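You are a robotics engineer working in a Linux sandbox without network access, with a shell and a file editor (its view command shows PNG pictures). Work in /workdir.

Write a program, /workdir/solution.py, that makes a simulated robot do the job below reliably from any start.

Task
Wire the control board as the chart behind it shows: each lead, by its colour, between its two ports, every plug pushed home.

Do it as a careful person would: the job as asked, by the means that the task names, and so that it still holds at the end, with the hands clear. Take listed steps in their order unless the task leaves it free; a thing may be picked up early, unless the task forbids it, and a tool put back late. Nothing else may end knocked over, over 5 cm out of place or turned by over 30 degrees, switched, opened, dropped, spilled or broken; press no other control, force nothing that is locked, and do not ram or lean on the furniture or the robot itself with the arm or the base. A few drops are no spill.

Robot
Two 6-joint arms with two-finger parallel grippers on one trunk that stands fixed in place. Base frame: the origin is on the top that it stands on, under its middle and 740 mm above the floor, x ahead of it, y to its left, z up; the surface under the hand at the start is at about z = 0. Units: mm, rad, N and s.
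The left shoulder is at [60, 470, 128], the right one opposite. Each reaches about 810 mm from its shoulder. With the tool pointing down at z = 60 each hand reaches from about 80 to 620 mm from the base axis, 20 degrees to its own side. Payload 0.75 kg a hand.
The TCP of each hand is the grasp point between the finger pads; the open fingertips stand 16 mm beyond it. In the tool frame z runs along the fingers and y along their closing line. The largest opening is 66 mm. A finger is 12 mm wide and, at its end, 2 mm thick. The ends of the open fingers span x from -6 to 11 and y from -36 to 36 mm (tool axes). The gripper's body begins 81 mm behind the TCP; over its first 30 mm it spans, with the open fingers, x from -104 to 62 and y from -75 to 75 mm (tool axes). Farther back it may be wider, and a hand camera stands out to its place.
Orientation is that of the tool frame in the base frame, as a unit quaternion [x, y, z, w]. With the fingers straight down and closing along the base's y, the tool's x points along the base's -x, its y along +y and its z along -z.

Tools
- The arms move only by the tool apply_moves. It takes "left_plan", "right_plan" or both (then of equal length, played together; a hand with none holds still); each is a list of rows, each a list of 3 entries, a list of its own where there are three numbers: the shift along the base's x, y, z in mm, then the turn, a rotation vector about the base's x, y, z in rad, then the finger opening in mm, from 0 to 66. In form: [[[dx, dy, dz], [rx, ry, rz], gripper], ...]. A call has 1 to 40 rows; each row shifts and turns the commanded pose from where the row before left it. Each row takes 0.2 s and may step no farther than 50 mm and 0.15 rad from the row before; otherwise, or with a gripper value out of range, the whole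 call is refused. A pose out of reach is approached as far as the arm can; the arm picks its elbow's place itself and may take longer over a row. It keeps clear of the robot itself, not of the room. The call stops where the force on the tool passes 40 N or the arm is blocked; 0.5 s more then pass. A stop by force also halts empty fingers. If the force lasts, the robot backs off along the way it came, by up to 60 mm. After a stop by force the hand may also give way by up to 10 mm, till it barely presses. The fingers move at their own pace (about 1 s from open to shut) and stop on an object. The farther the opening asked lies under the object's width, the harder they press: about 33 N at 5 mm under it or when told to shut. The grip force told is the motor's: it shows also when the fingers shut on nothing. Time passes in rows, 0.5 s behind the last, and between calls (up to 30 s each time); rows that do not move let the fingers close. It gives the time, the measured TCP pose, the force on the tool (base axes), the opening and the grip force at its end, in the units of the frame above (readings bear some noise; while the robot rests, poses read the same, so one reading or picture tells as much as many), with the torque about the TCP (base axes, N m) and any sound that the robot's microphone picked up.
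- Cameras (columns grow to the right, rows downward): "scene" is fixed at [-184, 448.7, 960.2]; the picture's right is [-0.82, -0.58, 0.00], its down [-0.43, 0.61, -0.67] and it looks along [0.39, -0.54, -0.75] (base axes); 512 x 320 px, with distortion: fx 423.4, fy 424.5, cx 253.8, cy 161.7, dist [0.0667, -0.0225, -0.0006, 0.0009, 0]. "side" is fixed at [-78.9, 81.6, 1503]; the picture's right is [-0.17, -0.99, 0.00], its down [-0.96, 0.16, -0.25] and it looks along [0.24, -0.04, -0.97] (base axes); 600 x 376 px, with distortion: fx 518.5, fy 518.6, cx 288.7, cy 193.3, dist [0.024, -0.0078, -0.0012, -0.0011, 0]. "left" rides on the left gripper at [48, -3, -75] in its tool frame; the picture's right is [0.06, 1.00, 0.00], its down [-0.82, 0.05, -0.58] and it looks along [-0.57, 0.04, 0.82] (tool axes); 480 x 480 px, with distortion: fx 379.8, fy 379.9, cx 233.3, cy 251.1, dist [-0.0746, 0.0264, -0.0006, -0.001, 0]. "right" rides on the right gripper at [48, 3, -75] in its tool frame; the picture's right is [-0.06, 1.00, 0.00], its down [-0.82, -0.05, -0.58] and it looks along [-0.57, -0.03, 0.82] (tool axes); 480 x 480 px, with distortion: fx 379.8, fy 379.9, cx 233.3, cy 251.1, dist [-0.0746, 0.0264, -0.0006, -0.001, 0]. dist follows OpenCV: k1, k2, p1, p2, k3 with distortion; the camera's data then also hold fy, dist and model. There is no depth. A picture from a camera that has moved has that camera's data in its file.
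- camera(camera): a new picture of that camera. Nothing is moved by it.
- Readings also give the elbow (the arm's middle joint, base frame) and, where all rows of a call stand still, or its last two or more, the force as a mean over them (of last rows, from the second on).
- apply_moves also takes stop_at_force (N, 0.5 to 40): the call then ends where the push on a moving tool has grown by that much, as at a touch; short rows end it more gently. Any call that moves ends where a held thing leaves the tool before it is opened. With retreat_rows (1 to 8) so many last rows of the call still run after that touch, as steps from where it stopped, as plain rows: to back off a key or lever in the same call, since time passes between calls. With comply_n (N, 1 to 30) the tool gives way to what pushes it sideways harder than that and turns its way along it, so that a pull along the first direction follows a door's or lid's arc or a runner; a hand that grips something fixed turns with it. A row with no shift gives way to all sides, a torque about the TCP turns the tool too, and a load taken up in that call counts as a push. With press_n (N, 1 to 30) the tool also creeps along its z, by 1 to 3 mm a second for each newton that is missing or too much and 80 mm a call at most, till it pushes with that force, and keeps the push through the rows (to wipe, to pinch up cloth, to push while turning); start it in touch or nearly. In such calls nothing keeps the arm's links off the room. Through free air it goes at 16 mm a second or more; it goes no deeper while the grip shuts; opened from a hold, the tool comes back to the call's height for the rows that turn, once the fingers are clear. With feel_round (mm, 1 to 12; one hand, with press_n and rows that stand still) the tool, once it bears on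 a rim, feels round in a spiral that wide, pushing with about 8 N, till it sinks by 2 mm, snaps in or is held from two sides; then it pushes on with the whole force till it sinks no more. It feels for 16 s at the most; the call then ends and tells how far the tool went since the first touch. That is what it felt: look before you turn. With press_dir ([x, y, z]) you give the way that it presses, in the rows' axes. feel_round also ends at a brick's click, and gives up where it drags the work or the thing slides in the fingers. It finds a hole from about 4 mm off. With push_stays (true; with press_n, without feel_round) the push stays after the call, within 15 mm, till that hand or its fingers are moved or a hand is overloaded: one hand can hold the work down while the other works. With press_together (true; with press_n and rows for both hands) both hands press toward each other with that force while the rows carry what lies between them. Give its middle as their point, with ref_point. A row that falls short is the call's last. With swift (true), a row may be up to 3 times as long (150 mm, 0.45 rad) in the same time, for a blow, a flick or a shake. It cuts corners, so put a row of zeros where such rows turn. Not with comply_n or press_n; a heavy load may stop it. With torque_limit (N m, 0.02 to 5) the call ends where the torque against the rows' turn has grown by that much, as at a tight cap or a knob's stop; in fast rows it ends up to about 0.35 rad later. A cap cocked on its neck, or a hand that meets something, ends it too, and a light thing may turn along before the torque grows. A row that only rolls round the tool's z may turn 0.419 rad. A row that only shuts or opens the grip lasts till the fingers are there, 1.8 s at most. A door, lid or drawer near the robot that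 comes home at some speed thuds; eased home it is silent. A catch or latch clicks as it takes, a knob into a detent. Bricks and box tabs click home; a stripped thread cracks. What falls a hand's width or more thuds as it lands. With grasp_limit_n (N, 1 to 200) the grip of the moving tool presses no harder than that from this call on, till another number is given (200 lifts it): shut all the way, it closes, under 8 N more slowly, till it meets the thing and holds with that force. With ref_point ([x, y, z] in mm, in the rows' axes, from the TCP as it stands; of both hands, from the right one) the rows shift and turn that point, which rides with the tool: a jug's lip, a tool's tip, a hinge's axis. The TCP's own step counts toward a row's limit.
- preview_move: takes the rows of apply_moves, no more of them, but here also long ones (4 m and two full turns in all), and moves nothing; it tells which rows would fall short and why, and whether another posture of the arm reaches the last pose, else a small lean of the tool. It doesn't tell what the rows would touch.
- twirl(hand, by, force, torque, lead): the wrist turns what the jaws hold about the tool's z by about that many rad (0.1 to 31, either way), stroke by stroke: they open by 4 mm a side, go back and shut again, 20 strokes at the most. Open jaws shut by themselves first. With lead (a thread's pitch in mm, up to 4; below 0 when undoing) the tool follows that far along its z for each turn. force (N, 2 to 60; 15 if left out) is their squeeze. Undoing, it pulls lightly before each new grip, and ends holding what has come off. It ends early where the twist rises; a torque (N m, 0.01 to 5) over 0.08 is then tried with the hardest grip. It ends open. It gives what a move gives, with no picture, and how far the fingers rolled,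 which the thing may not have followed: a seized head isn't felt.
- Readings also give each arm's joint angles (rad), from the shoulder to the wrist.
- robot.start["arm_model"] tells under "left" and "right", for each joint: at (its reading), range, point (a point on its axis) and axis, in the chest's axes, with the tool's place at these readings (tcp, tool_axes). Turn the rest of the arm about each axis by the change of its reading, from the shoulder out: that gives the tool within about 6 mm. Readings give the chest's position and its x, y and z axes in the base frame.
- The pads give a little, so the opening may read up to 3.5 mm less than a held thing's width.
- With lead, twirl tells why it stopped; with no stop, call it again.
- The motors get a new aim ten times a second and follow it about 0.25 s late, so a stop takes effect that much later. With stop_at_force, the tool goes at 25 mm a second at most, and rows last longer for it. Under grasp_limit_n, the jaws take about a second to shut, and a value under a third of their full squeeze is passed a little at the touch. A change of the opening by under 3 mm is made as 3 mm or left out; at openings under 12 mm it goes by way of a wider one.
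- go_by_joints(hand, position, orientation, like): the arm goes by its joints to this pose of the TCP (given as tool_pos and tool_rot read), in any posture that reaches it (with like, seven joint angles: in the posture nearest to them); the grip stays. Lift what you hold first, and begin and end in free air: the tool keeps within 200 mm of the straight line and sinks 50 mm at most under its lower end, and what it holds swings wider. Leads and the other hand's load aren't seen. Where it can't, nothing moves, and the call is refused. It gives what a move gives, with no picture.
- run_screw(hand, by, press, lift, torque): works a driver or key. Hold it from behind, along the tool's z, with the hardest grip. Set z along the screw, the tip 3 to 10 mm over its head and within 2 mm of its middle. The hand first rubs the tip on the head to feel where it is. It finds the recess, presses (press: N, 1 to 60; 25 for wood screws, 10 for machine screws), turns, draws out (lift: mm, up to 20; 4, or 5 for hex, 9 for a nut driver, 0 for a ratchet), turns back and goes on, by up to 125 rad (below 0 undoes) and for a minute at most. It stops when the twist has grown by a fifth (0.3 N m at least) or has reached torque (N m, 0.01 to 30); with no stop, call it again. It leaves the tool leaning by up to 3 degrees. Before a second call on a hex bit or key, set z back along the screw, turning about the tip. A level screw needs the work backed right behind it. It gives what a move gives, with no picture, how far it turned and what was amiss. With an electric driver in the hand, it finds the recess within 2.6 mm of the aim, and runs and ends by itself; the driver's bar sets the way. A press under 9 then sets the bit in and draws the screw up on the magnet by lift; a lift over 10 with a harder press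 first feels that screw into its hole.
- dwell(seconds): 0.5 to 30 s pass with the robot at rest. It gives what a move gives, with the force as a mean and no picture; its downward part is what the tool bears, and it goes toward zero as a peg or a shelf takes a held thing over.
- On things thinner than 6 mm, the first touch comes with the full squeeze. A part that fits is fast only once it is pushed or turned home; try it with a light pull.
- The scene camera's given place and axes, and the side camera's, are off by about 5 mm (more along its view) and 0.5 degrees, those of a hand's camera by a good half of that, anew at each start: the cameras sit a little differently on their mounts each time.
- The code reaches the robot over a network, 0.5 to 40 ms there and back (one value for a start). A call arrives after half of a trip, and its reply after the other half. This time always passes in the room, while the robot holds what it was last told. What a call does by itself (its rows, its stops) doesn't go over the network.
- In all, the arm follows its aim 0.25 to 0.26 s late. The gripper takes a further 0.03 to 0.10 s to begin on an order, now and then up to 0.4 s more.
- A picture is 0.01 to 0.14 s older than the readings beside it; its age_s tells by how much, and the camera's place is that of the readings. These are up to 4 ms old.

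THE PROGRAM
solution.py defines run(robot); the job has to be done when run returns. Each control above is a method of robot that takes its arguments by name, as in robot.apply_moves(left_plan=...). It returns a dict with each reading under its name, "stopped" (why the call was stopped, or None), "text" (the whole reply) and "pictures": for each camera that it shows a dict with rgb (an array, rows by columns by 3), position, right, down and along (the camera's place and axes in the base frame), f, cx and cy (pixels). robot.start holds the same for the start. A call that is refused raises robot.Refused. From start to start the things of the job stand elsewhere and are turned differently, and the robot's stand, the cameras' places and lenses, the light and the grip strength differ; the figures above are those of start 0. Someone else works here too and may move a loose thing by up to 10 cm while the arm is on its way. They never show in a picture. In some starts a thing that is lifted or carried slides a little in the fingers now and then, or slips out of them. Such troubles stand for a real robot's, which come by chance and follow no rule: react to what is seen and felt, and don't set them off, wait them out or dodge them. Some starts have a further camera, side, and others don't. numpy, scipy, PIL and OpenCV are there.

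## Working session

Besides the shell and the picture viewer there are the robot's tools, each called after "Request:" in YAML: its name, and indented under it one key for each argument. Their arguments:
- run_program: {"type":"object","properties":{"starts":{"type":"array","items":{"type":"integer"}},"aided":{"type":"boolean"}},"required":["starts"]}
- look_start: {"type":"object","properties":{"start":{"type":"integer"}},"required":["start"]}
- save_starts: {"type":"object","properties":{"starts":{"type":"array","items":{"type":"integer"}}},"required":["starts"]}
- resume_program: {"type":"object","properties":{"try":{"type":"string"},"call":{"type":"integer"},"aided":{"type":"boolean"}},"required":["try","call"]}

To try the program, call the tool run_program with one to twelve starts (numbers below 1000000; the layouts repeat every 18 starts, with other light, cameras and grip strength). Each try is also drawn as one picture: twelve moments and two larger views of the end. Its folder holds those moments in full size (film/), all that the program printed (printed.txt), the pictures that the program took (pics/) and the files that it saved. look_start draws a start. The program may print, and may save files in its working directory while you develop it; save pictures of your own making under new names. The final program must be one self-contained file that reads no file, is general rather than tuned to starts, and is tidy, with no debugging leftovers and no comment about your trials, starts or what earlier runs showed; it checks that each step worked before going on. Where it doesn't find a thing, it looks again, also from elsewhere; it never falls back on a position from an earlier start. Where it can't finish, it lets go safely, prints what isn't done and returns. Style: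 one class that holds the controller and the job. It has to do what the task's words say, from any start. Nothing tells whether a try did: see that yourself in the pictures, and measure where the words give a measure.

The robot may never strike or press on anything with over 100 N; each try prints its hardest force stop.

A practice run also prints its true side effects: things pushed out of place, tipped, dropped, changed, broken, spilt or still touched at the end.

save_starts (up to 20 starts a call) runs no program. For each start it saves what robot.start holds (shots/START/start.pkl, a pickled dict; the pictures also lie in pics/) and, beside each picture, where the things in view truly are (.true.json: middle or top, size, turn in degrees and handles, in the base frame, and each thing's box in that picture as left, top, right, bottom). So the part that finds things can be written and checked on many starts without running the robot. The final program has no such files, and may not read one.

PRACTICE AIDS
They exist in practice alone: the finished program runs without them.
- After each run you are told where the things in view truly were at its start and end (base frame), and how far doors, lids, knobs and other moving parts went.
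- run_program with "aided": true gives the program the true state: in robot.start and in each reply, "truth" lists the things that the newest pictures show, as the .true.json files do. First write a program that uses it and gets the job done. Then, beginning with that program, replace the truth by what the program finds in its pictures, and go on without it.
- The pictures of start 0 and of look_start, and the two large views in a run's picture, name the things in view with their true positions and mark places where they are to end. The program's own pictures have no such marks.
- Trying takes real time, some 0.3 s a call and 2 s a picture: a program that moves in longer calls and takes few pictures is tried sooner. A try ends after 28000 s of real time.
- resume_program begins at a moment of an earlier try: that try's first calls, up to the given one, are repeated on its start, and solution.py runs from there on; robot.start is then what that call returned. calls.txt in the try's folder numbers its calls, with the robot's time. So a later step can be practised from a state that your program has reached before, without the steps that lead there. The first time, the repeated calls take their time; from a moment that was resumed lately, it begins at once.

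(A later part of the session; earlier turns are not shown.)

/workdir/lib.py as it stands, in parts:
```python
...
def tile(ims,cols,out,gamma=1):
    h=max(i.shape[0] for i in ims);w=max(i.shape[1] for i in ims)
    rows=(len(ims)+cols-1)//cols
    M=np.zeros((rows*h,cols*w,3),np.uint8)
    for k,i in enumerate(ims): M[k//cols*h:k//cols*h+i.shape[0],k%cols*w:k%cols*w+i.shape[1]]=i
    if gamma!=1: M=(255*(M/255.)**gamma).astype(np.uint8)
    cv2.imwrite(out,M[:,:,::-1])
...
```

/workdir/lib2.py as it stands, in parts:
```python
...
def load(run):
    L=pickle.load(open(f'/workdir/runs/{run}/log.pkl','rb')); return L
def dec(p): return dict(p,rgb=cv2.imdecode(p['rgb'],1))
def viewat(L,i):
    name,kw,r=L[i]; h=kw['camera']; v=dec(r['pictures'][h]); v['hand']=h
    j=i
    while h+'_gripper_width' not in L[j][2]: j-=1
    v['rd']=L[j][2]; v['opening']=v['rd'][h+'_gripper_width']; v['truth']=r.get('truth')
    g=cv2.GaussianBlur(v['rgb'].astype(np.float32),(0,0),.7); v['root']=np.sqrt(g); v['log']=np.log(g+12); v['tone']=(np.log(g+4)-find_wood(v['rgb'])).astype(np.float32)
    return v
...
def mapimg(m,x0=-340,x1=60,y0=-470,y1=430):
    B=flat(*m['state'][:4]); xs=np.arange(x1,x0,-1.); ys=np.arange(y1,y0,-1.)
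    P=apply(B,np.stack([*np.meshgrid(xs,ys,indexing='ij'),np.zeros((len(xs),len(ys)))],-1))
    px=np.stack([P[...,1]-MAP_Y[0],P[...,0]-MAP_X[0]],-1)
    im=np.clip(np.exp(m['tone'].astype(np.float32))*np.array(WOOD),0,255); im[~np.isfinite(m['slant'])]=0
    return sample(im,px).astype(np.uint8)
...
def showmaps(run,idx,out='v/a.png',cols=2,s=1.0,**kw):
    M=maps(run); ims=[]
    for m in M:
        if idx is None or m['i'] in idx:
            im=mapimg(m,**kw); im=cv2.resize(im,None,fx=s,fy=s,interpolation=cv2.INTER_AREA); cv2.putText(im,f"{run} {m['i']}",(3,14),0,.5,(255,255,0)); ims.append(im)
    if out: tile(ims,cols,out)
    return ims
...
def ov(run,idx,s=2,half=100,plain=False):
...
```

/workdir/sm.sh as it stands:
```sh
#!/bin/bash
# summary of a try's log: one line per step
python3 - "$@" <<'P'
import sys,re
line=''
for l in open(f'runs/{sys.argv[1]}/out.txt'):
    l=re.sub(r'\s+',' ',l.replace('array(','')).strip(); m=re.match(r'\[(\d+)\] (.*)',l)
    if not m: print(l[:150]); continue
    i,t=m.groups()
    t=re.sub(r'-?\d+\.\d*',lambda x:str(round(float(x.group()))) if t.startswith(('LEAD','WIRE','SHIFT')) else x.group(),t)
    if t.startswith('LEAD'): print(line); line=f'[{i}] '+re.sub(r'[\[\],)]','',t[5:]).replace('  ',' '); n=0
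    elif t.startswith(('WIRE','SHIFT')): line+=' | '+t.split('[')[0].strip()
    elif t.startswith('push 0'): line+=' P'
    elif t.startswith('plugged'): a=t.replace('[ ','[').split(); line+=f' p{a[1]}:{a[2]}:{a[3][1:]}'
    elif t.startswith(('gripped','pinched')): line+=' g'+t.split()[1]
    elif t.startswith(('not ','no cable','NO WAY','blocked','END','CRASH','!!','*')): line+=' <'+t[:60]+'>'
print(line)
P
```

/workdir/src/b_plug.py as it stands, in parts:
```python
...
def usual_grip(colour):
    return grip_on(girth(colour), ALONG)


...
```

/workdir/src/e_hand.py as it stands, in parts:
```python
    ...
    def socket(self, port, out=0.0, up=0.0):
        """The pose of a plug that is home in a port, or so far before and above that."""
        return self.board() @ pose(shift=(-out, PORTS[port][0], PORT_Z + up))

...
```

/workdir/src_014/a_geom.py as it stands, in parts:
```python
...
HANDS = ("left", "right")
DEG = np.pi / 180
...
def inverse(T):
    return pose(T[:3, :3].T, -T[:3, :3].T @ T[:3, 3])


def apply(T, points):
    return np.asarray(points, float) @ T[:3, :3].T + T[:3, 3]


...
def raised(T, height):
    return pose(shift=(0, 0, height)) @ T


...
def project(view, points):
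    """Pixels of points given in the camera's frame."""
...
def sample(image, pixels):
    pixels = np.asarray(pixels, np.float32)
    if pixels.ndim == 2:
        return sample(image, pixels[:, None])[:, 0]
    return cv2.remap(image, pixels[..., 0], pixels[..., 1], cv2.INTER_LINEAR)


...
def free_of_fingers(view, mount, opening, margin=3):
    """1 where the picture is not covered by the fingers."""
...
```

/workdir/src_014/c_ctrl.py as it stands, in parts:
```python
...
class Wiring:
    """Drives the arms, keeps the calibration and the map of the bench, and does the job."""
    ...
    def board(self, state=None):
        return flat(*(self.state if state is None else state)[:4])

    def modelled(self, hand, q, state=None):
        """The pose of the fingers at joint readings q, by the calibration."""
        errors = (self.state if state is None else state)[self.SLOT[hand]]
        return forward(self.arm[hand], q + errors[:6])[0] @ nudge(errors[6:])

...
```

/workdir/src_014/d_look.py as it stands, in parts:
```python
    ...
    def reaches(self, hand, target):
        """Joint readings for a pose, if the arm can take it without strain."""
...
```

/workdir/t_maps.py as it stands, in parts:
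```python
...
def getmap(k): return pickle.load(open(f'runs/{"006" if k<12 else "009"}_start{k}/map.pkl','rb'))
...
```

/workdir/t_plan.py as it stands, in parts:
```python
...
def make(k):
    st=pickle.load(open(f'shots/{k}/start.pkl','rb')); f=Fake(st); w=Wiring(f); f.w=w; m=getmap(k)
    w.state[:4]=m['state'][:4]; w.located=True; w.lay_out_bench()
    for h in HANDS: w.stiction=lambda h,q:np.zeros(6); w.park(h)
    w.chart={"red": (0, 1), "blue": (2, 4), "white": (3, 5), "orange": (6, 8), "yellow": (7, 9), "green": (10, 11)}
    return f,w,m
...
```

```bash
cd /workdir && ./sm.sh 014_start9 | cut -c1-170; ./sm.sh 014_start0 | cut -c1-170; cat t_push.py
```

```text
 <!! right OOR: row 33 (row 33: the arm would meet the robot's>
[73] white -32 25 -90 -36 320 90 t 174 | SHIFT 24 left (5, 5) g2.7
[90] green -18 -359 -72 -122 -91 102 t 207 | WIRE 52 right 10 g15.0
[109] red -108 11 -90 -131 301 90 t 239 | WIRE 47 left 0 g11.6 P <!! heard: snap> p0:0.82:0.9
[138] red -143 74 -96 t 278 | WIRE 34 left 1 g11.6 P <!! heard: snap> p1:0.98:1.
[186] white -29 6 -78 -70 300 102 t 355 | SHIFT 23 left (5, 5) g2.7
[202] green -18 -360 -72 -122 -89 108 t 385 | SHIFT 35 right (5, 5) g2.0
[217] orange -85 -344 -96 -64 -56 84 t 414 | WIRE 91 right 6 g11.6 P <!! heard: snap> p6:1.0:0.6
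[247] orange -115 -237 -96 t 457 | SHIFT 86 right (5, 5) g2.7
[263] orange -218 -174 -126 t 486 | SHIFT 77 right (13, 13) g11.2
[275] yellow -184 -324 -90 -183 -33 84 t 512 | WIRE 93 right 9 g15.0 P P P p9:1.0:-4.7 P <!! heard: snap> p9:1.0:0.
[350] orange -183 -193 -108 t 600 | SHIFT 33 right (13, 13) g11.6
[364] yellow -205 -15 114 t 632 | WIRE 41 right 7 <not takeable False>
[371] yellow -207 -16 114 t 653 | SHIFT 54 right (5, 5) g2.0
[386] orange -182 -188 -108 t 686 | SHIFT 106 right (5, 5) g2.4
[403] yellow -268 -90 144 t 728 | SHIFT 57 right (5, 5) g2.4
[420] orange -206 -186 -126 t 766 | SHIFT 89 right (13, 13) g11.6
[433] yellow -278 -120 162 t 792 | WIRE 42 right 7 g15.0 P P <!! heard: snap> p7:1.0:0.3
[478] orange -203 -172 -120 t 853 | SHIFT 33 right (13, 13) g11.2
[496] blue -225 -26 -96 -206 268 84 t 888 | WIRE 60 left 2 g15.0 P <!! heard: snap> p2:1.0:0.2
[527] blue -225 21 -126 t 925 | WIRE 40 left 4 g15.0 P <!! heard: snap> p4:1.0:0.3
[561] green -148 -364 -102 -89 -76 72 t 971 | WIRE 179 right 11 g15.0 P <!! heard: snap> p11:0.15:0.5 p11:0.98:0.8
[594] green -90 -79 72 t 1012 | SHIFT 79 right (5, 5) g3.1
[610] green -166 -136 78 t 1041 | SHIFT 61 right (5, 5) g2.4
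[624] green -276 -214 150 t 1070 | WIRE 33 right 10 g15.0 P <!! heard: snap> p10:0.98:0.5
[658] orange -218 -180 -132 t 1119 | SHIFT 40 left (5, 5) <no cable 6.516466>
[679] white -74 317 114 -62 22 -102 t 1174 | WIRE 186 left 5 <not takeable False>
[688] orange -216 -180 -132 t 1200 | SHIFT 63 left (5, 5) g2.4
[713] white -74 317 114 -56 63 84 t 1255 <NO WAY>
[728] white -74 317 114 -58 29 -102 t 1297 <NO WAY>
[742] white -73 316 114 -59 29 -102 t 1334 <NO WAY>
[759] white -74 317 114 -58 29 -102 t 1389 <NO WAY>
[774] white -74 318 114 -58 33 -102 t 1427 <NO WAY> p0:0.84:1. p1:0.89:0.9 p2:1.0:0.2 p4:0.98:0.2 p6:1.0:0.6 p7:1.0:0.3 p9:1.0:0.1 p10:0.97:0.4 p11:1.0:0.7 p0:0.89:1. p1:

[64] white -54 268 90 -30 -28 -90 t 119 | WIRE 110 right 3 g14.9 P <!! heard: snap> p3:0.95:0.2
[95] white -13 -79 -48 t 160 | SHIFT 97 right (5, 5) g2.3
[115] orange -72 -56 84 -78 -346 -96 t 197 | WIRE 50 right 6 g11.2 P <!! heard: snap> p6:1.0:0.8
[149] white -164 -51 -90 t 243 | WIRE 34 right 5 g14.9 P <!! heard: snap> p5:0.83:0.4
[180] orange -106 -241 -90 t 281 | SHIFT 111 right (5, 5) g1.3
[197] orange -109 -237 -90 t 308 | SHIFT 100 right (5, 5) <blocked [3.9 0. 3. ] [3.7, -2.4, 10.6]>
[209] orange -109 -236 -90 t 330 | SHIFT 118 right (5, 5) g1.7
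[225] green -116 -362 -96 -136 -73 96 t 356 | WIRE 120 right 11 g14.9 P <!! heard: snap> p11:0.97:0.8
[259] orange -102 -192 -72 t 403 | SHIFT 105 right (5, 5) g0.0
[270] green -125 -80 84 t 421 | SHIFT 87 right (5, 5) g2.6
[287] orange -123 -213 -90 t 455 | WIRE 27 right 8 g11.2 P <!! heard: snap> p8:0.55:0.9 p8:0.56:0.5
[324] green -175 -134 96 t 502 | SHIFT 64 right (5, 5) g2.6 <!! row 10 (right hand): FORCE at 49 N ;>
[339] yellow -182 -248 -96 -178 39 90 t 532 | WIRE 61 right 9 g14.9 P <!! heard: snap> p9:1.0:0.6
[369] green -156 -108 132 t 572 | SHIFT 65 right (5, 5) g2.3
[381] yellow -219 -43 114 t 596 | WIRE 32 right 7 g14.9 P <!! heard: snap> p7:1.0:0.5
[417] green -123 -120 60 t 642 | SHIFT 44 right (5, 5) g2.6
[432] blue -220 0 -84 -262 294 96 t 672 | WIRE 66 right 4 g14.9 P <!! heard: snap> p4:1.0:0.4
[462] blue -241 201 132 t 713 | WIRE 46 right 2 g14.9 P P <!! heard: snap> p2:1.0:0.3
[511] red -95 296 90 -115 3 -102 t 782 | WIRE 188 left 0 g11.2 P P <!! heard: snap> p0:0.61:2.
[594] red -105 61 -72 t 916 | SHIFT 69 left (5, 5) g2.6
[613] red -211 131 -120 t 962 | WIRE 46 left 1 g11.6 P <!! heard: snap> p1:0.92:0.4
[648] green -181 -122 90 t 1004 | WIRE 28 right 10 g14.9 P <!! heard: snap> p10:0.92:0.5 p0:0.57:1.6 p1:0.86:0.3 p2:1.0:0.1 p3:0.92:0.3 p4:1.0:0.3 p5:0.81:0.2 p6:1.0:0.3 
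import re,sys,glob,numpy as np
np.set_printoptions(suppress=True,linewidth=200,precision=1)
rows=[]
for f in sorted(glob.glob(f'runs/{sys.argv[1]}*/out.txt')):
    cur=None;hand=port=col=None;crept=[]
    for l in open(f):
        m=re.match(r'\[(\d+)\]\s+(.*)',l)
        if not m: continue
        i,t=m.groups(); num=[float(x) for x in re.findall(r'-?\d+\.?\d*',t)]
        if t.startswith('LEAD'): col=t.split()[1]
        if t.startswith('WIRE'): hand,port=t.split()[2:4]
        if t.startswith('held'): crept=[]; held=num
        if t.startswith('crept'): crept.append(num)
        if t.startswith('push 0'): cur=dict(run=f.split('/')[1][4:],i=i,hand=hand,port=port,col=col,crept=crept,p=[],snap=False,held=held); rows.append(cur); crept=[]
        if t.startswith('push'): cur['p'].append(num)
        if 'snap' in t and t.startswith('!!') and cur: cur['snap']=True
for r in rows:
    if not r['snap'] or len(sys.argv)>2: print(r['run'],r['i'],r['hand'][0],r['col'][:3],r['port'],'OK' if r['snap'] else '--','m',r['crept'][-1][0] if r['crept'] else '', 'c',*[np.array(c[1:]) for c in r['crept']],'p',*[np.array(p[1:4]) for p in r['p'][:3]],len(r['p']))
print(len(rows),sum(r['snap'] for r in rows))
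for k in (0,1,2):
    a=np.array([r['p'][k][1:4] for r in rows if r['snap'] and len(r['p'])>k and r['crept']]); print(k,a.mean(0),a.std(0),a.min(0),a.max(0))
```

```bash
cd /workdir && cat t_maps.py | head -30 && python - <<'P'
from lib2 import *
from t_maps import getmap
ims=[]
for k in range(18):
    m=getmap(k); im=mapimg(m,x0=-330,x1=20,y0=-450,y1=450); im=cv2.resize(im,None,fx=.55,fy=.55,interpolation=cv2.INTER_AREA); cv2.putText(im,f"{k} {m['state'][0]:.0f} {m['state'][1]:.0f}",(3,14),0,.5,(255,255,0)); ims.append(im)
tile(ims,3,'v/a.png')
P
```

```text
from lib2 import *
import sys
def getmap(k): return pickle.load(open(f'runs/{"006" if k<12 else "009"}_start{k}/map.pkl','rb'))
if __name__=='__main__':
    ims=[]
    for k in map(int,sys.argv[1:]):
        m=getmap(k); im=mapimg(m); cv2.putText(im,f"{k} x{m['state'][0]:.0f} y{m['state'][1]:.0f}",(5,20),0,.6,(255,255,255),2); ims.append(im)
    tile(ims,2,'v/a.png')
```

View /workdir/v/a.png

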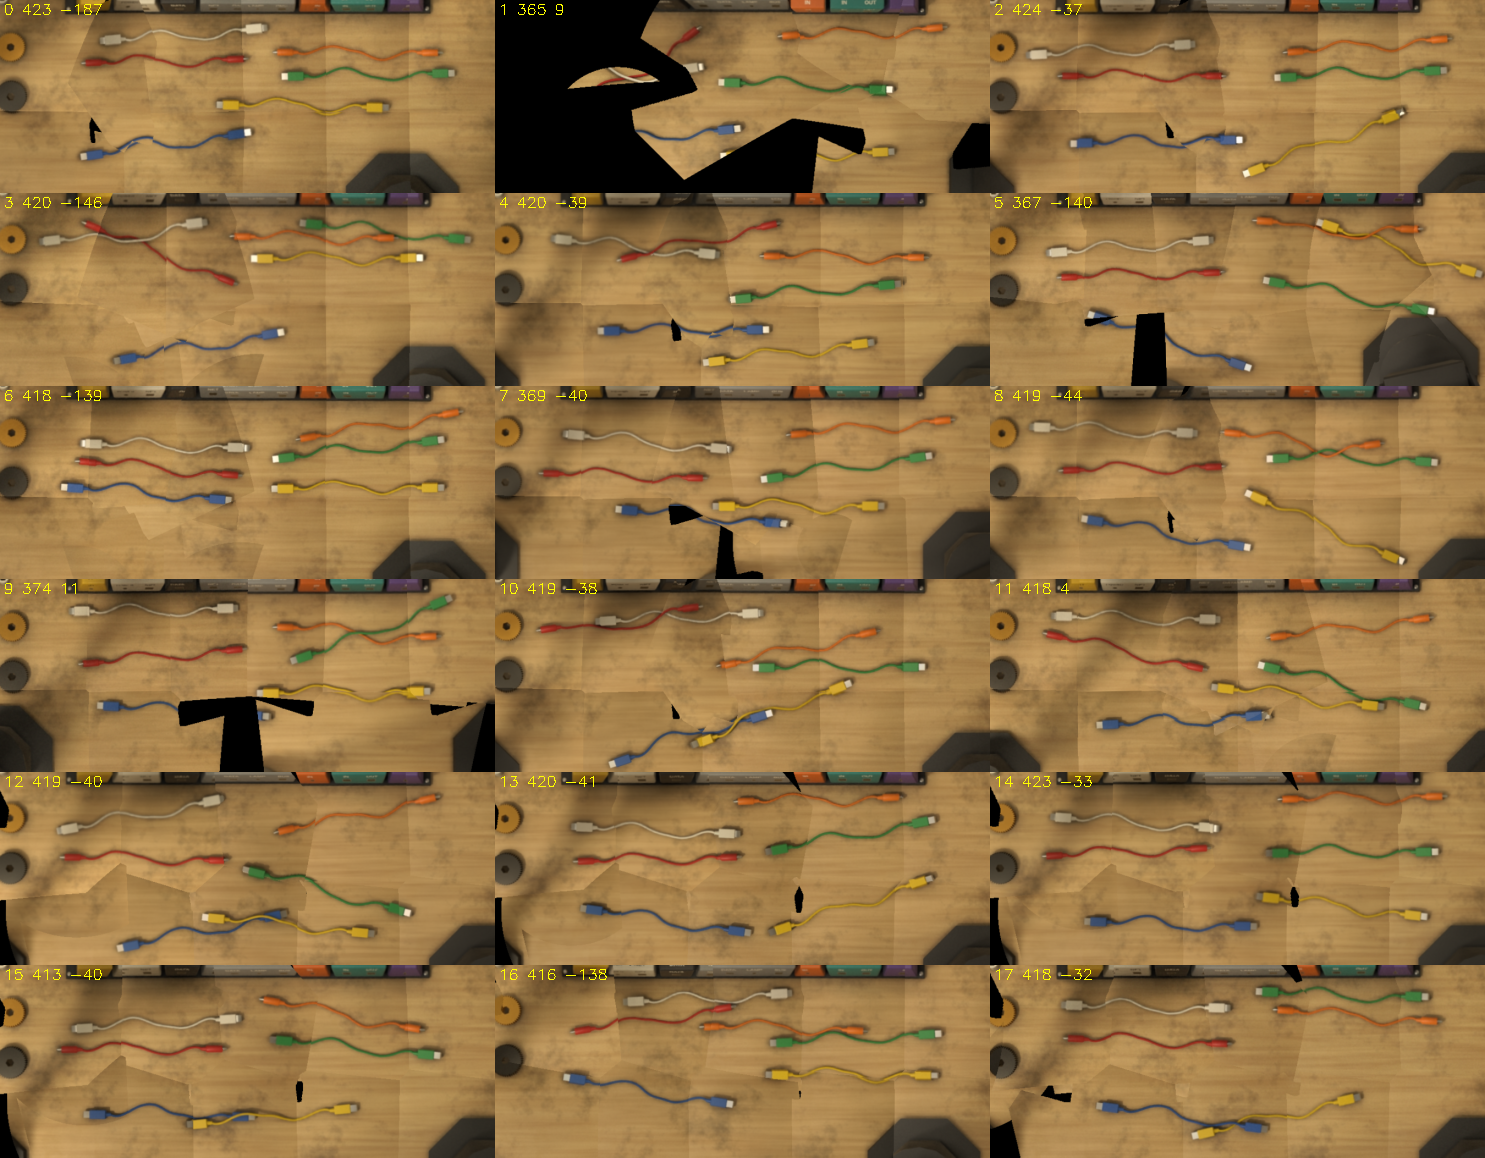

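```bash
cd /workdir && python - <<'P'
from lib2 import *
ims=[]
for run,idx in (('014_start9',(73,186,247,350,478,713)),('014_start3',(124,403,487,518)),('014_start0',(95,180,324,594,648))):
    ims+=showmaps(run,idx,None,s=.55,x1=30,x0=-320)
tile(ims,3,'v/a.png')
P
```

```text
(no output)
```

View /workdir/v/a.png

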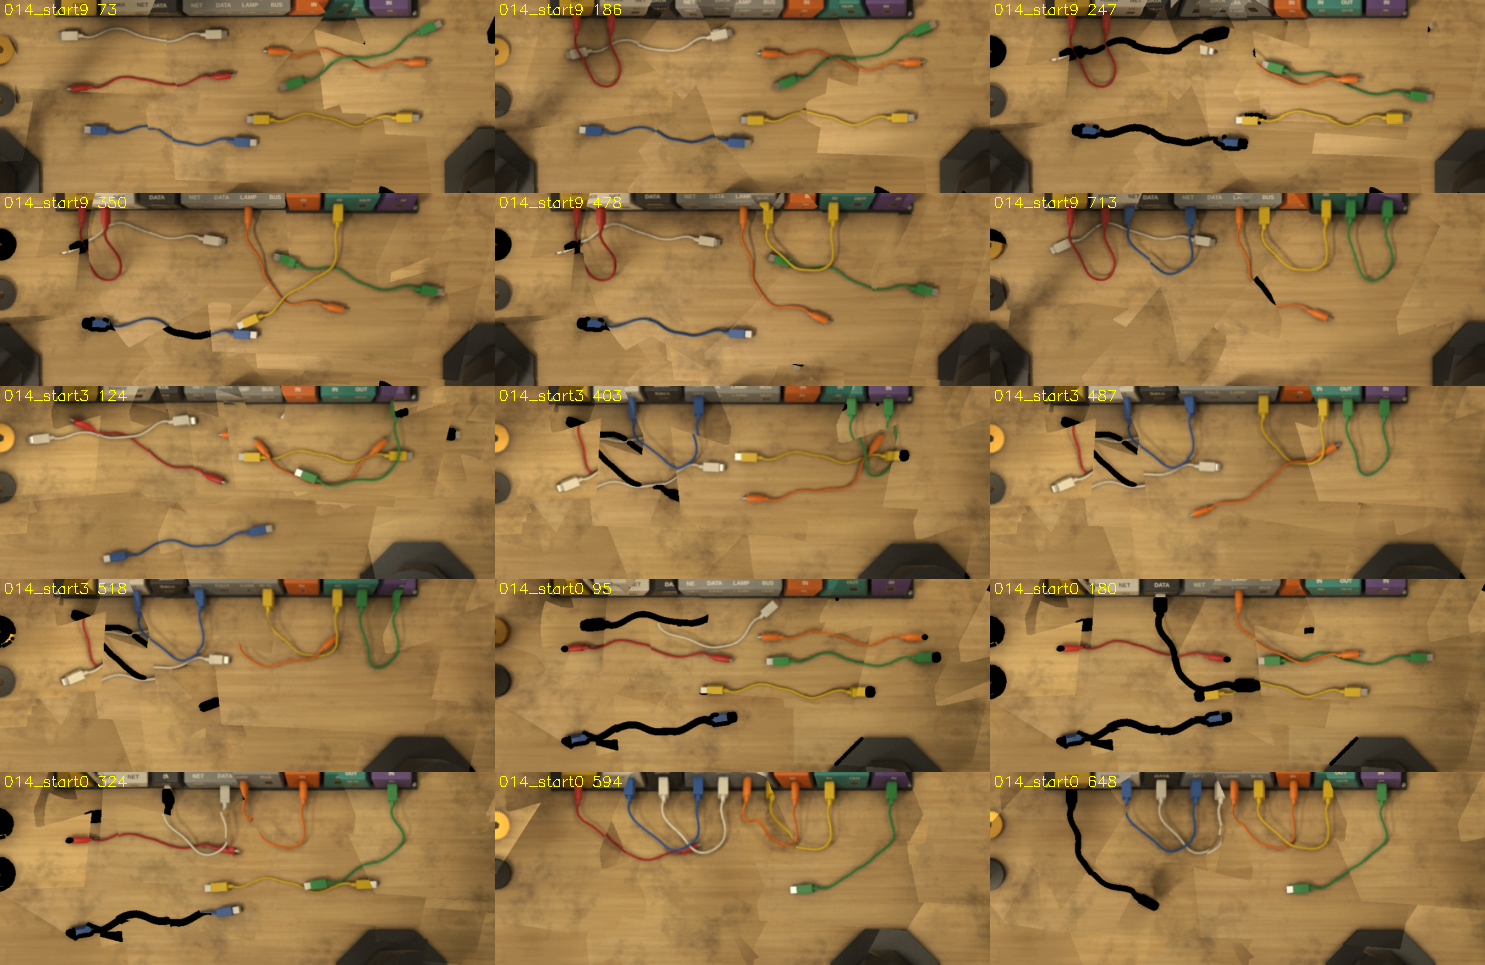

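```bash
cd /workdir && python - <<'P'
from lib2 import *
for run in ('014_start0','014_start9'):
    L=load(run); idx=[i for i,l in enumerate(L[:60]) if l[0]=='camera']; print(idx)
    if run.endswith('0'):
        print([ (t['name'],t.get('centre'),t.get('size'),t.get('yaw'),t.get('tilt')) for t in L[0][2]['truth'] if 'plug' not in t['name'] and 'port' not in t['name']])
        ims=ov(run,idx[:12],s=1,half=180,plain=True)
tile(ims,4,'v/a.png')
P
```

```text
[4, 6, 8, 10, 12, 14, 16, 18, 20, 22, 25, 27, 29, 31, 33, 35, 37, 39, 42, 44, 46, 49, 52, 54, 56, 59]
[('red lead', [329.0, -38.0, 3.0], None, None, None), ('blue lead', [178.0, -41.0, 3.0], None, None, None), ('white lead', [378.0, -72.0, 3.0], None, None, None), ('orange lead', [346.0, -389.0, 3.0], None, None, None), ('yellow lead', [248.0, -290.0, 3.0], None, None, None), ('green lead', [305.0, -408.0, 3.0], None, None, None)]
[4, 6, 8, 10, 12, 14, 16, 18, 20, 23, 25, 27, 29, 31, 33, 35, 37, 40, 42, 46, 49, 51, 53, 56, 59]
```

View /workdir/v/a.png

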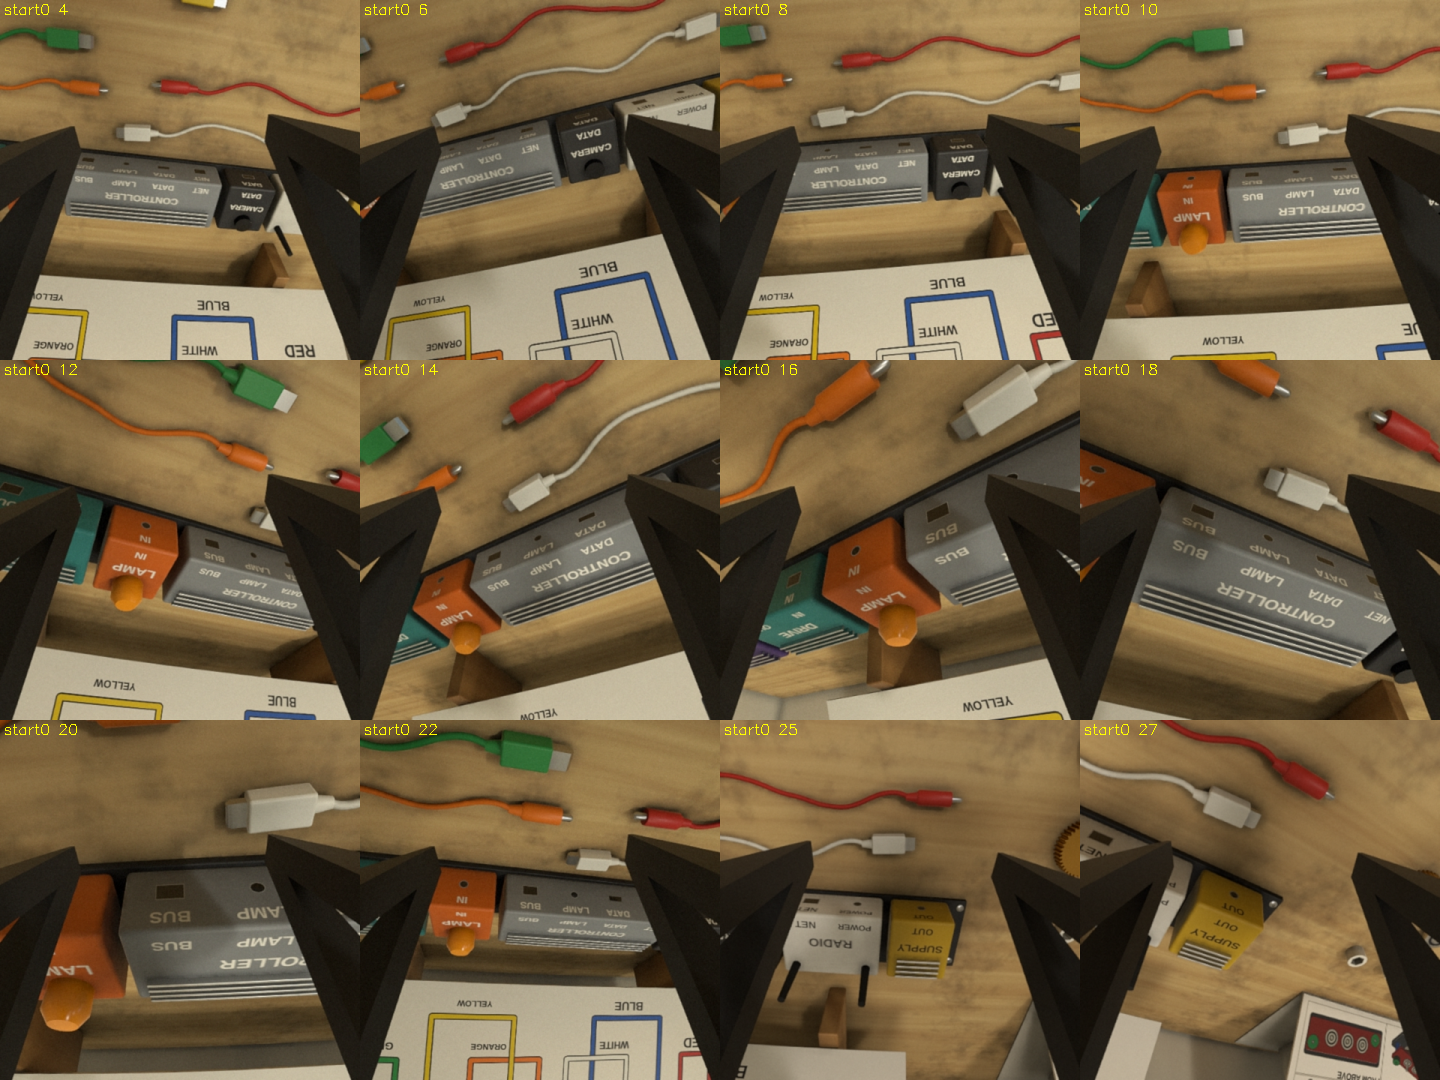

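View /workdir/start0/pics/000_scene.png

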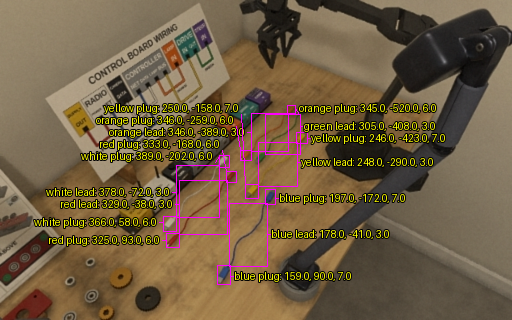

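```bash
cd /workdir && cat > t_chart0.py <<'P'
from lib2 import *
from scipy.optimize import minimize
def rect(v,x0,lean,ys,ss):
    Y,S=np.meshgrid(ys,ss); P=np.stack([x0+S*np.sin(lean),Y,S*np.cos(lean)],-1)
    c=apply(inverse(v['eye'])@v['board'],P); px=project(v,c)
    return sample(v['rgb'],px),(sample(v['free'],px)>.99)&(c[...,2]>30)
if __name__=='__main__':
  ims=[]
  for run in ('014_start0','014_start2','014_start3','014_start9','014_start13','014_start16'):
    L=load(run); idx=[i for i,l in enumerate(L[:42]) if l[0]=='camera']
    st=L[idx[-1]][2]['note']['state']
    s0=dict(L[0][2],pictures={c:dec(p) for c,p in L[0][2]['pictures'].items()})
    class R: start=s0
    w=Wiring(R); w.state=st; V=[]
    for i in idx:
        v=viewat(L,i); h=v['hand']; m=[L[j][2]['note']['mount'] for j in idx if L[j][1]['camera']==h][-1]
        q=np.array(v['rd'][h+'_joint angles'])[w.arm[h]['real']]; v['eye']=w.modelled(h,q)@m; v['board']=w.board(); v['free']=free_of_fingers(v,m,v['opening']); V.append(v)
    ys=np.arange(260,-260,-2.); ss=np.arange(200,90,-2.)
    def cost(p):
        I,M=zip(*[rect(v,p[0],p[1]*DEG,ys,ss) for v in V]); I=np.float32(I); M=np.array(M)
        H=np.log(I[...,0]+10)-np.log(I[...,2]+10); n=M.sum(0); mean=(H*M).sum(0)/np.maximum(n,1)
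        return (((H-mean)**2*M).sum(0)[n>1].sum())/(n[n>1]-1).sum()
    best=min((cost((x,l)),x,l) for x in range(40,160,8) for l in range(0,40,5))
    r=minimize(cost,best[1:],method='Nelder-Mead',options=dict(xatol=.3,fatol=1e-5)); print(run,st[:4],r.x,r.fun)
    I,M=zip(*[rect(v,r.x[0],r.x[1]*DEG,np.arange(330,-330,-1.),np.arange(300,40,-1.)) for v in V]); I=np.float32(I); M=np.array(M)[...,None]
    ims.append(np.uint8((I*M).sum(0)/np.maximum(M.sum(0),1)))
  tile(ims,2,'v/a.png')
P
python t_chart0.py
```

```text
014_start0 [ 423.99 -187.1     0.01    0.01] [105.11  26.29] 0.004275916155671456
014_start2 [424.59 -35.8    0.03  -0.  ] [100.9   28.16] 0.008541666430086726
014_start3 [ 420.79 -146.      0.05   -0.01] [110.5   24.72] 0.003964049957939828
014_start9 [372.39   8.45   0.06  -0.01] [114.22  22.73] 0.0059947270777956285
014_start13 [420.65 -40.09   0.01  -0.  ] [92.32 30.2 ] 0.009395474451645174
014_start16 [ 415.46 -136.48    0.07    0.  ] [105.38  26.22] 0.004419513991146562
```

View /workdir/v/a.png

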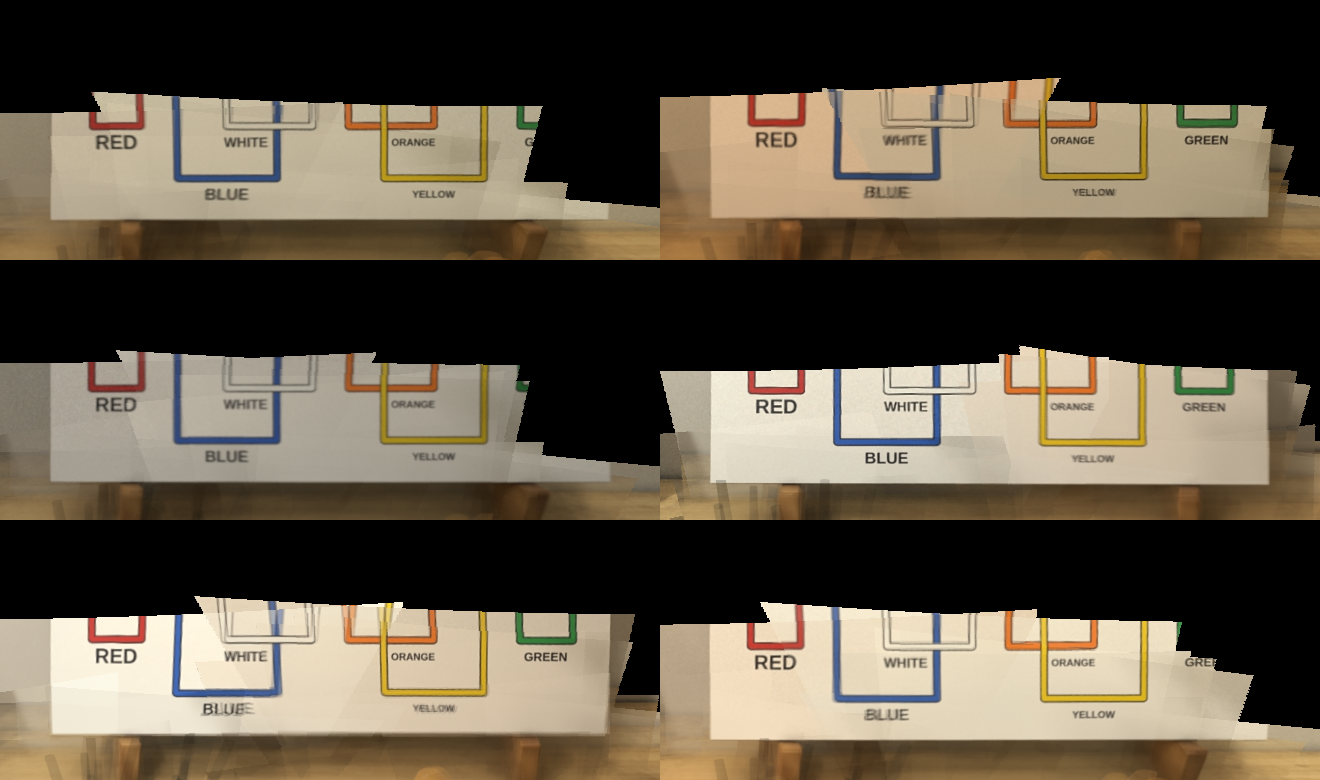

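```bash
cd /workdir && python t_push.py 014 | cut -c1-170 | tail -42
```

```text
start0 484 r blu 2 -- m 5.0 c [-1.1 -0.  -1.6] [ 1.4 -0.4  1.4] p [-0.6 -0.2  1.2] [-1.   0.9  3.6] [-0.9  1.   2.8] 3
start0 533 l red 0 -- m 5.0 c [-0.8  2.3 -0.4] [ 0.7 -1.3 -0.4] p [ 0.2 -2.5  0.1] [ 0.4 -2.9  1. ] [ 0.8 -3.   0.6] 4
start13 294 r ora 8 -- m 7.0 c [ 0.8  0.6 -1.5] [-0.5 -0.8 -0.5] p [-2.1 -1.4 -0.4] [-0.3 -3.3 -0.3] [-0.4 -3.5  0.6] 3
start13 305 r ora 8 -- m 7.0 c [-1.  -1.7 -0.4] [ 1.2  1.3 -0.1] p [0.8 3.  1.2] [0.3 2.6 0.8] [0.6 3.  0.5] 3
start13 316 r ora 8 -- m 7.0 c [-0.7 -1.  -1.4] [1.6 1.8 2.2] p [-0.5  2.1  3.2] [-0.5  1.8  3.2] [-0.5  1.7  3.2] 3
start13 425 r yel 7 -- m 4.0 c [-1.1  1.4 -1.5] [ 2.  -0.9  0.7] p [ 0.7 -1.4  1.7] [ 1.1 -0.6  1.5] [ 0.7 -1.   0.9] 3
start13 502 l blu 2 -- m 5.0 c [-0.1  1.3 -1.4] [ 1.1 -0.7  1.5] p [-1.3 -1.4  1.9] [-1.6 -1.4  1.8] [-1.4 -1.8  2.1] 3
start13 623 l whi 3 -- m 5.0 c [-1.1  1.1 -0.1] p [-0.8 -1.2  0.5] [-0.7 -1.  -0.5] [-0.6 -1.2  0.1] 3
start16 97 l red 0 -- m 5.0 c [-1.   0.3 -1.9] [ 0.4 -0.2 -0.2] p [-1.2 -0.2  1.2] [-0.4 -0.6  1.9] [2.5 0.  3.1] 8
start16 375 l red 0 -- m 6.0 c [-0.1  1.4 -1.2] [ 0.1 -0.7  0.8] p [ 0.3 -2.   2.6] [ 0.6 -3.   4.3] [ 0.9 -3.4  6. ] 6
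start2 82 r ora 6 -- m 5.0 c [-0.6 -1.  -1.7] [ 0.9 -0.   0.9] p [-0.1  0.1  1.8] [-0.3  0.5  2. ] [1.2 0.2 2.8] 5
start2 150 l whi 5 -- m 5.0 c [-1.4  0.2 -0.2] p [-0.7 -0.9  0.2] [-0.6 -1.5  0.8] [-0.6 -1.5  0.8] 3
start2 160 l whi 5 -- m 0.0 c [-1.3  0.6  0.1] p [-1.7 -1.1  0.4] [-0.2 -1.1 -0.3] [ 0.1 -1.1  0.1] 3
start2 171 l whi 5 -- m 0.0 c [-0.4  2.1  1.1] [-0.3 -0.4 -0.3] p [-1.1 -2.5 -0. ] [-0.7 -3.   1.6] [-1.1 -3.7  0.8] 3
start2 182 l whi 5 -- m 6.0 c [-1.   1.8  0.5] [ 0.2 -0.2 -0.5] p [-1.1 -1.  -1.4] [-0.8 -1.4 -0.7] [-0.8 -1.1 -1.4] 3
start2 192 l whi 5 -- m 0.0 c [-0.7  1.   1. ] p [-1.9  0.7 -3. ] [-1.7 -0.  -2.4] [-1.5 -0.3 -3.8] 3
start2 203 l whi 5 -- m 6.0 c [-1.4  0.5 -1.3] [-0.8 -0.4 -0.3] p [-1.1 -1.   0.1] [-1.3 -1.3 -0.9] [-1.  -1.6 -0.2] 3
start2 214 l whi 5 -- m 0.0 c [-0.6  1.5 -0.4] [0.2 0.  0.2] p [-0.7 -0.8  2.2] [-0.6 -0.6  0.5] [ 0.7 -0.2  1.1] 3
start2 224 l whi 5 -- m 6.0 c [-2.1  0.5 -0.9] p [-1.2 -1.2 -1.4] [-1.  -1.2 -1.6] [-0.1 -1.1 -1. ] 3
start2 535 l blu 4 -- m 4.0 c [-1.3  2.6 -0.2] [ 0.5 -2.   0.4] p [-0.8 -2.3  0.7] [-0.3 -2.5 -0.2] [ 0.  -2.2 -0.1] 3
start2 546 l blu 4 -- m 4.0 c [-0.3  1.8 -1.1] [-0.  -0.7 -0.1] p [ 0.1 -1.1 -0.4] [-0.6 -3.  -1. ] [-0.  -3.7 -0.8] 3
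start2 557 l blu 4 -- m 0.0 c [-0.2  2.1 -0.4] [-0.3 -0.  -0.9] p [-0.9 -3.1  2. ] [-0.2 -2.2  0.8] [-0.  -2.4  1.2] 3
start2 568 l blu 4 -- m 4.0 c [-0.8  2.1  0.1] [ 0.7 -1.1 -0.9] p [-0.4 -2.1 -1.4] [-0.4 -2.  -1.2] [-0.3 -2.2 -0.6] 3
start2 612 r yel 9 -- m 5.0 c [ 1.1  1.4 -0.7] [-2.1 -1.  -3.9] p [-3.3 -1.7 -1.9] [-1.7 -3.  -0.8] [-1.1 -2.5 -0.2] 3
start2 623 r yel 9 -- m 5.0 c [-0.8  0.  -1.7] [ 0.1 -0.2 -0.1] p [ 0.1 -0.5  0.4] [-0.2 -0.1  0.6] [-0.2 -0.1  0.6] 3
start3 231 r blu 4 -- m 4.0 c [ 0.4  0.  -1.5] [-0.  -0.5 -2.1] p [-0.9 -0.5 -2. ] [ 0.2 -0.5  0.1] [ 0.2 -0.4  0.1] 3
start3 271 r blu 2 -- m 5.0 c [-0.4 -2.3 -1. ] [0.4 0.8 0.2] p [-0.9  1.9  1.1] [-1.   1.4 -0.5] [-0.4  1.5  0. ] 3
start3 345 l red 0 -- m 6.0 c [-0.5  1.2 -2.4] [ 0.1 -0.9 -0.4] p [-0.1 -1.6  0.8] [-0.9 -2.   1. ] [-0.9 -2.1  1. ] 3
start3 706 r whi 3 -- m 6.0 c [-0.5 -0.3 -0.1] p [-0.3  1.5  1. ] [-0.5  1.5  0.1] [-0.3  1.5  0.4] 3
start3 738 r whi 3 -- m  c p [ 7.9  0.2 -1.1] [ 8.4  0.1 -1.4] [ 9.1 -0.3 -1.2] 8
start9 296 r yel 9 -- m 5.0 c [1.2 1.4 0.4] [ 0.1 -0.1 -1. ] p [-0.4 -1.9 -1.3] [-0.1 -1.5 -0.4] [-0.2 -2.4 -1. ] 3
start9 307 r yel 9 -- m 5.0 c [-0.2 -2.3  0. ] [0.7 1.7 0.3] p [-0.4  2.3  0.9] [-0.4  2.8 -0.1] [-0.   3.1  0.2] 3
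start9 318 r yel 9 -- m 5.0 c [-0.1 -0.8  1.4] [-0.5  1.7  0.2] p [-0.1  1.3  0.9] [ 2.1 -0.3  0.6] [2.6 0.1 0.4] 8
start9 454 r yel 7 -- m 4.0 c [-0.3 -2.4 -0.3] [1.1 1.1 0.1] p [-0.6  1.2 -1.2] [-0.7  1.4 -0.8] [-0.5  1.8 -1.2] 3
101 67
0 [-0.  -0.  -0.2] [0.7 0.6 0.6] [-1.5 -1.5 -1.6] [1.7 1.1 1.2]
1 [ 2.  0. -0.] [1.1 0.5 0.5] [-0.1 -1.5 -1.5] [5.  1.2 1.4]
2 [4.6 0.  0. ] [1.8 0.5 0.5] [ 0.8 -1.  -1.3] [7.6 1.1 0.9]
```

```bash
cd /workdir && python - <<'P'
from t_plan import *
for k in (0,1,3,5,9,11,2):
    f,w,m=make(k); s=f'{k} {w.state[:2]}'
    for hand in HANDS:
        s+='\n   '+hand[0]
        for port in range(12):
            q=[w.reaches(hand,raised(w.socket(port,o)@usual_grip('blue'),u)) for o,u in ((0,0),(0,45),(46,34))]
            s+=' '+('  -  ' if any(x is None for x in q) else f'{q[0][2]:.2f}/{q[1][2]:.2f}'[1:] if 0 else f'{q[0][2]:5.2f}')
    print(s)
print(w.arm['left']['range'],w.arm['left']['point'])
P
```

```text
0 [ 423.25 -187.46]
   l  1.45  1.15  0.86   -     -     -     -     -     -     -     -     -  
   r   -     -    0.97  1.32  1.57  1.72  1.85  1.96  2.08  2.17  2.21  2.23
1 [364.97   8.71]
   l  2.23  2.09  1.96  1.76  1.52  1.32  1.07  0.71   -     -     -     -  
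   r   -     -     -     -     -    0.94  1.22  1.44  1.70  1.91  2.04  2.20
3 [ 419.64 -146.17]
   l  1.62  1.37  1.16  0.72   -     -     -     -     -     -     -     -  
   r   -     -     -    1.09  1.40  1.58  1.73  1.86  2.01  2.13  2.19  2.25
5 [ 366.64 -140.07]
   l  1.79  1.56  1.37  1.02   -     -     -     -     -     -     -     -  
   r   -     -    0.81  1.24  1.54  1.71  1.86  2.00  2.16  2.30  2.37  2.43
9 [374.36  10.95]
   l  2.20  2.06  1.94  1.75  1.51  1.31  1.06   -     -     -     -     -  
   r   -     -     -     -     -    0.88  1.18  1.41  1.66  1.88  2.01  2.17
11 [417.68   4.17]
   l  2.04  1.90  1.78  1.59  1.34  1.12  0.81   -     -     -     -     -  
   r   -     -     -     -     -    0.71  1.06  1.30  1.56  1.78  1.90  2.05
2 [423.76 -37.39]
   l  1.94  1.77  1.63  1.40  1.09  0.77   -     -     -     -     -     -  
   r   -     -     -     -     -    1.03  1.27  1.47  1.69  1.87  1.98  2.10
[[-3.05  3.05]
 [-1.82  1.22]
 [ 0.03  3.11]
 [-3.05  3.05]
 [-1.83  2.2 ]
 [-3.05  3.05]] [[ 59.81 470.02  80.1 ]
 [ 59.81 470.02 128.1 ]
 [151.26 353.26 395.6 ]
 [273.72 197.11 420.5 ]
 [334.95 119.03 432.9 ]
 [333.95 120.13 328.2 ]]
```

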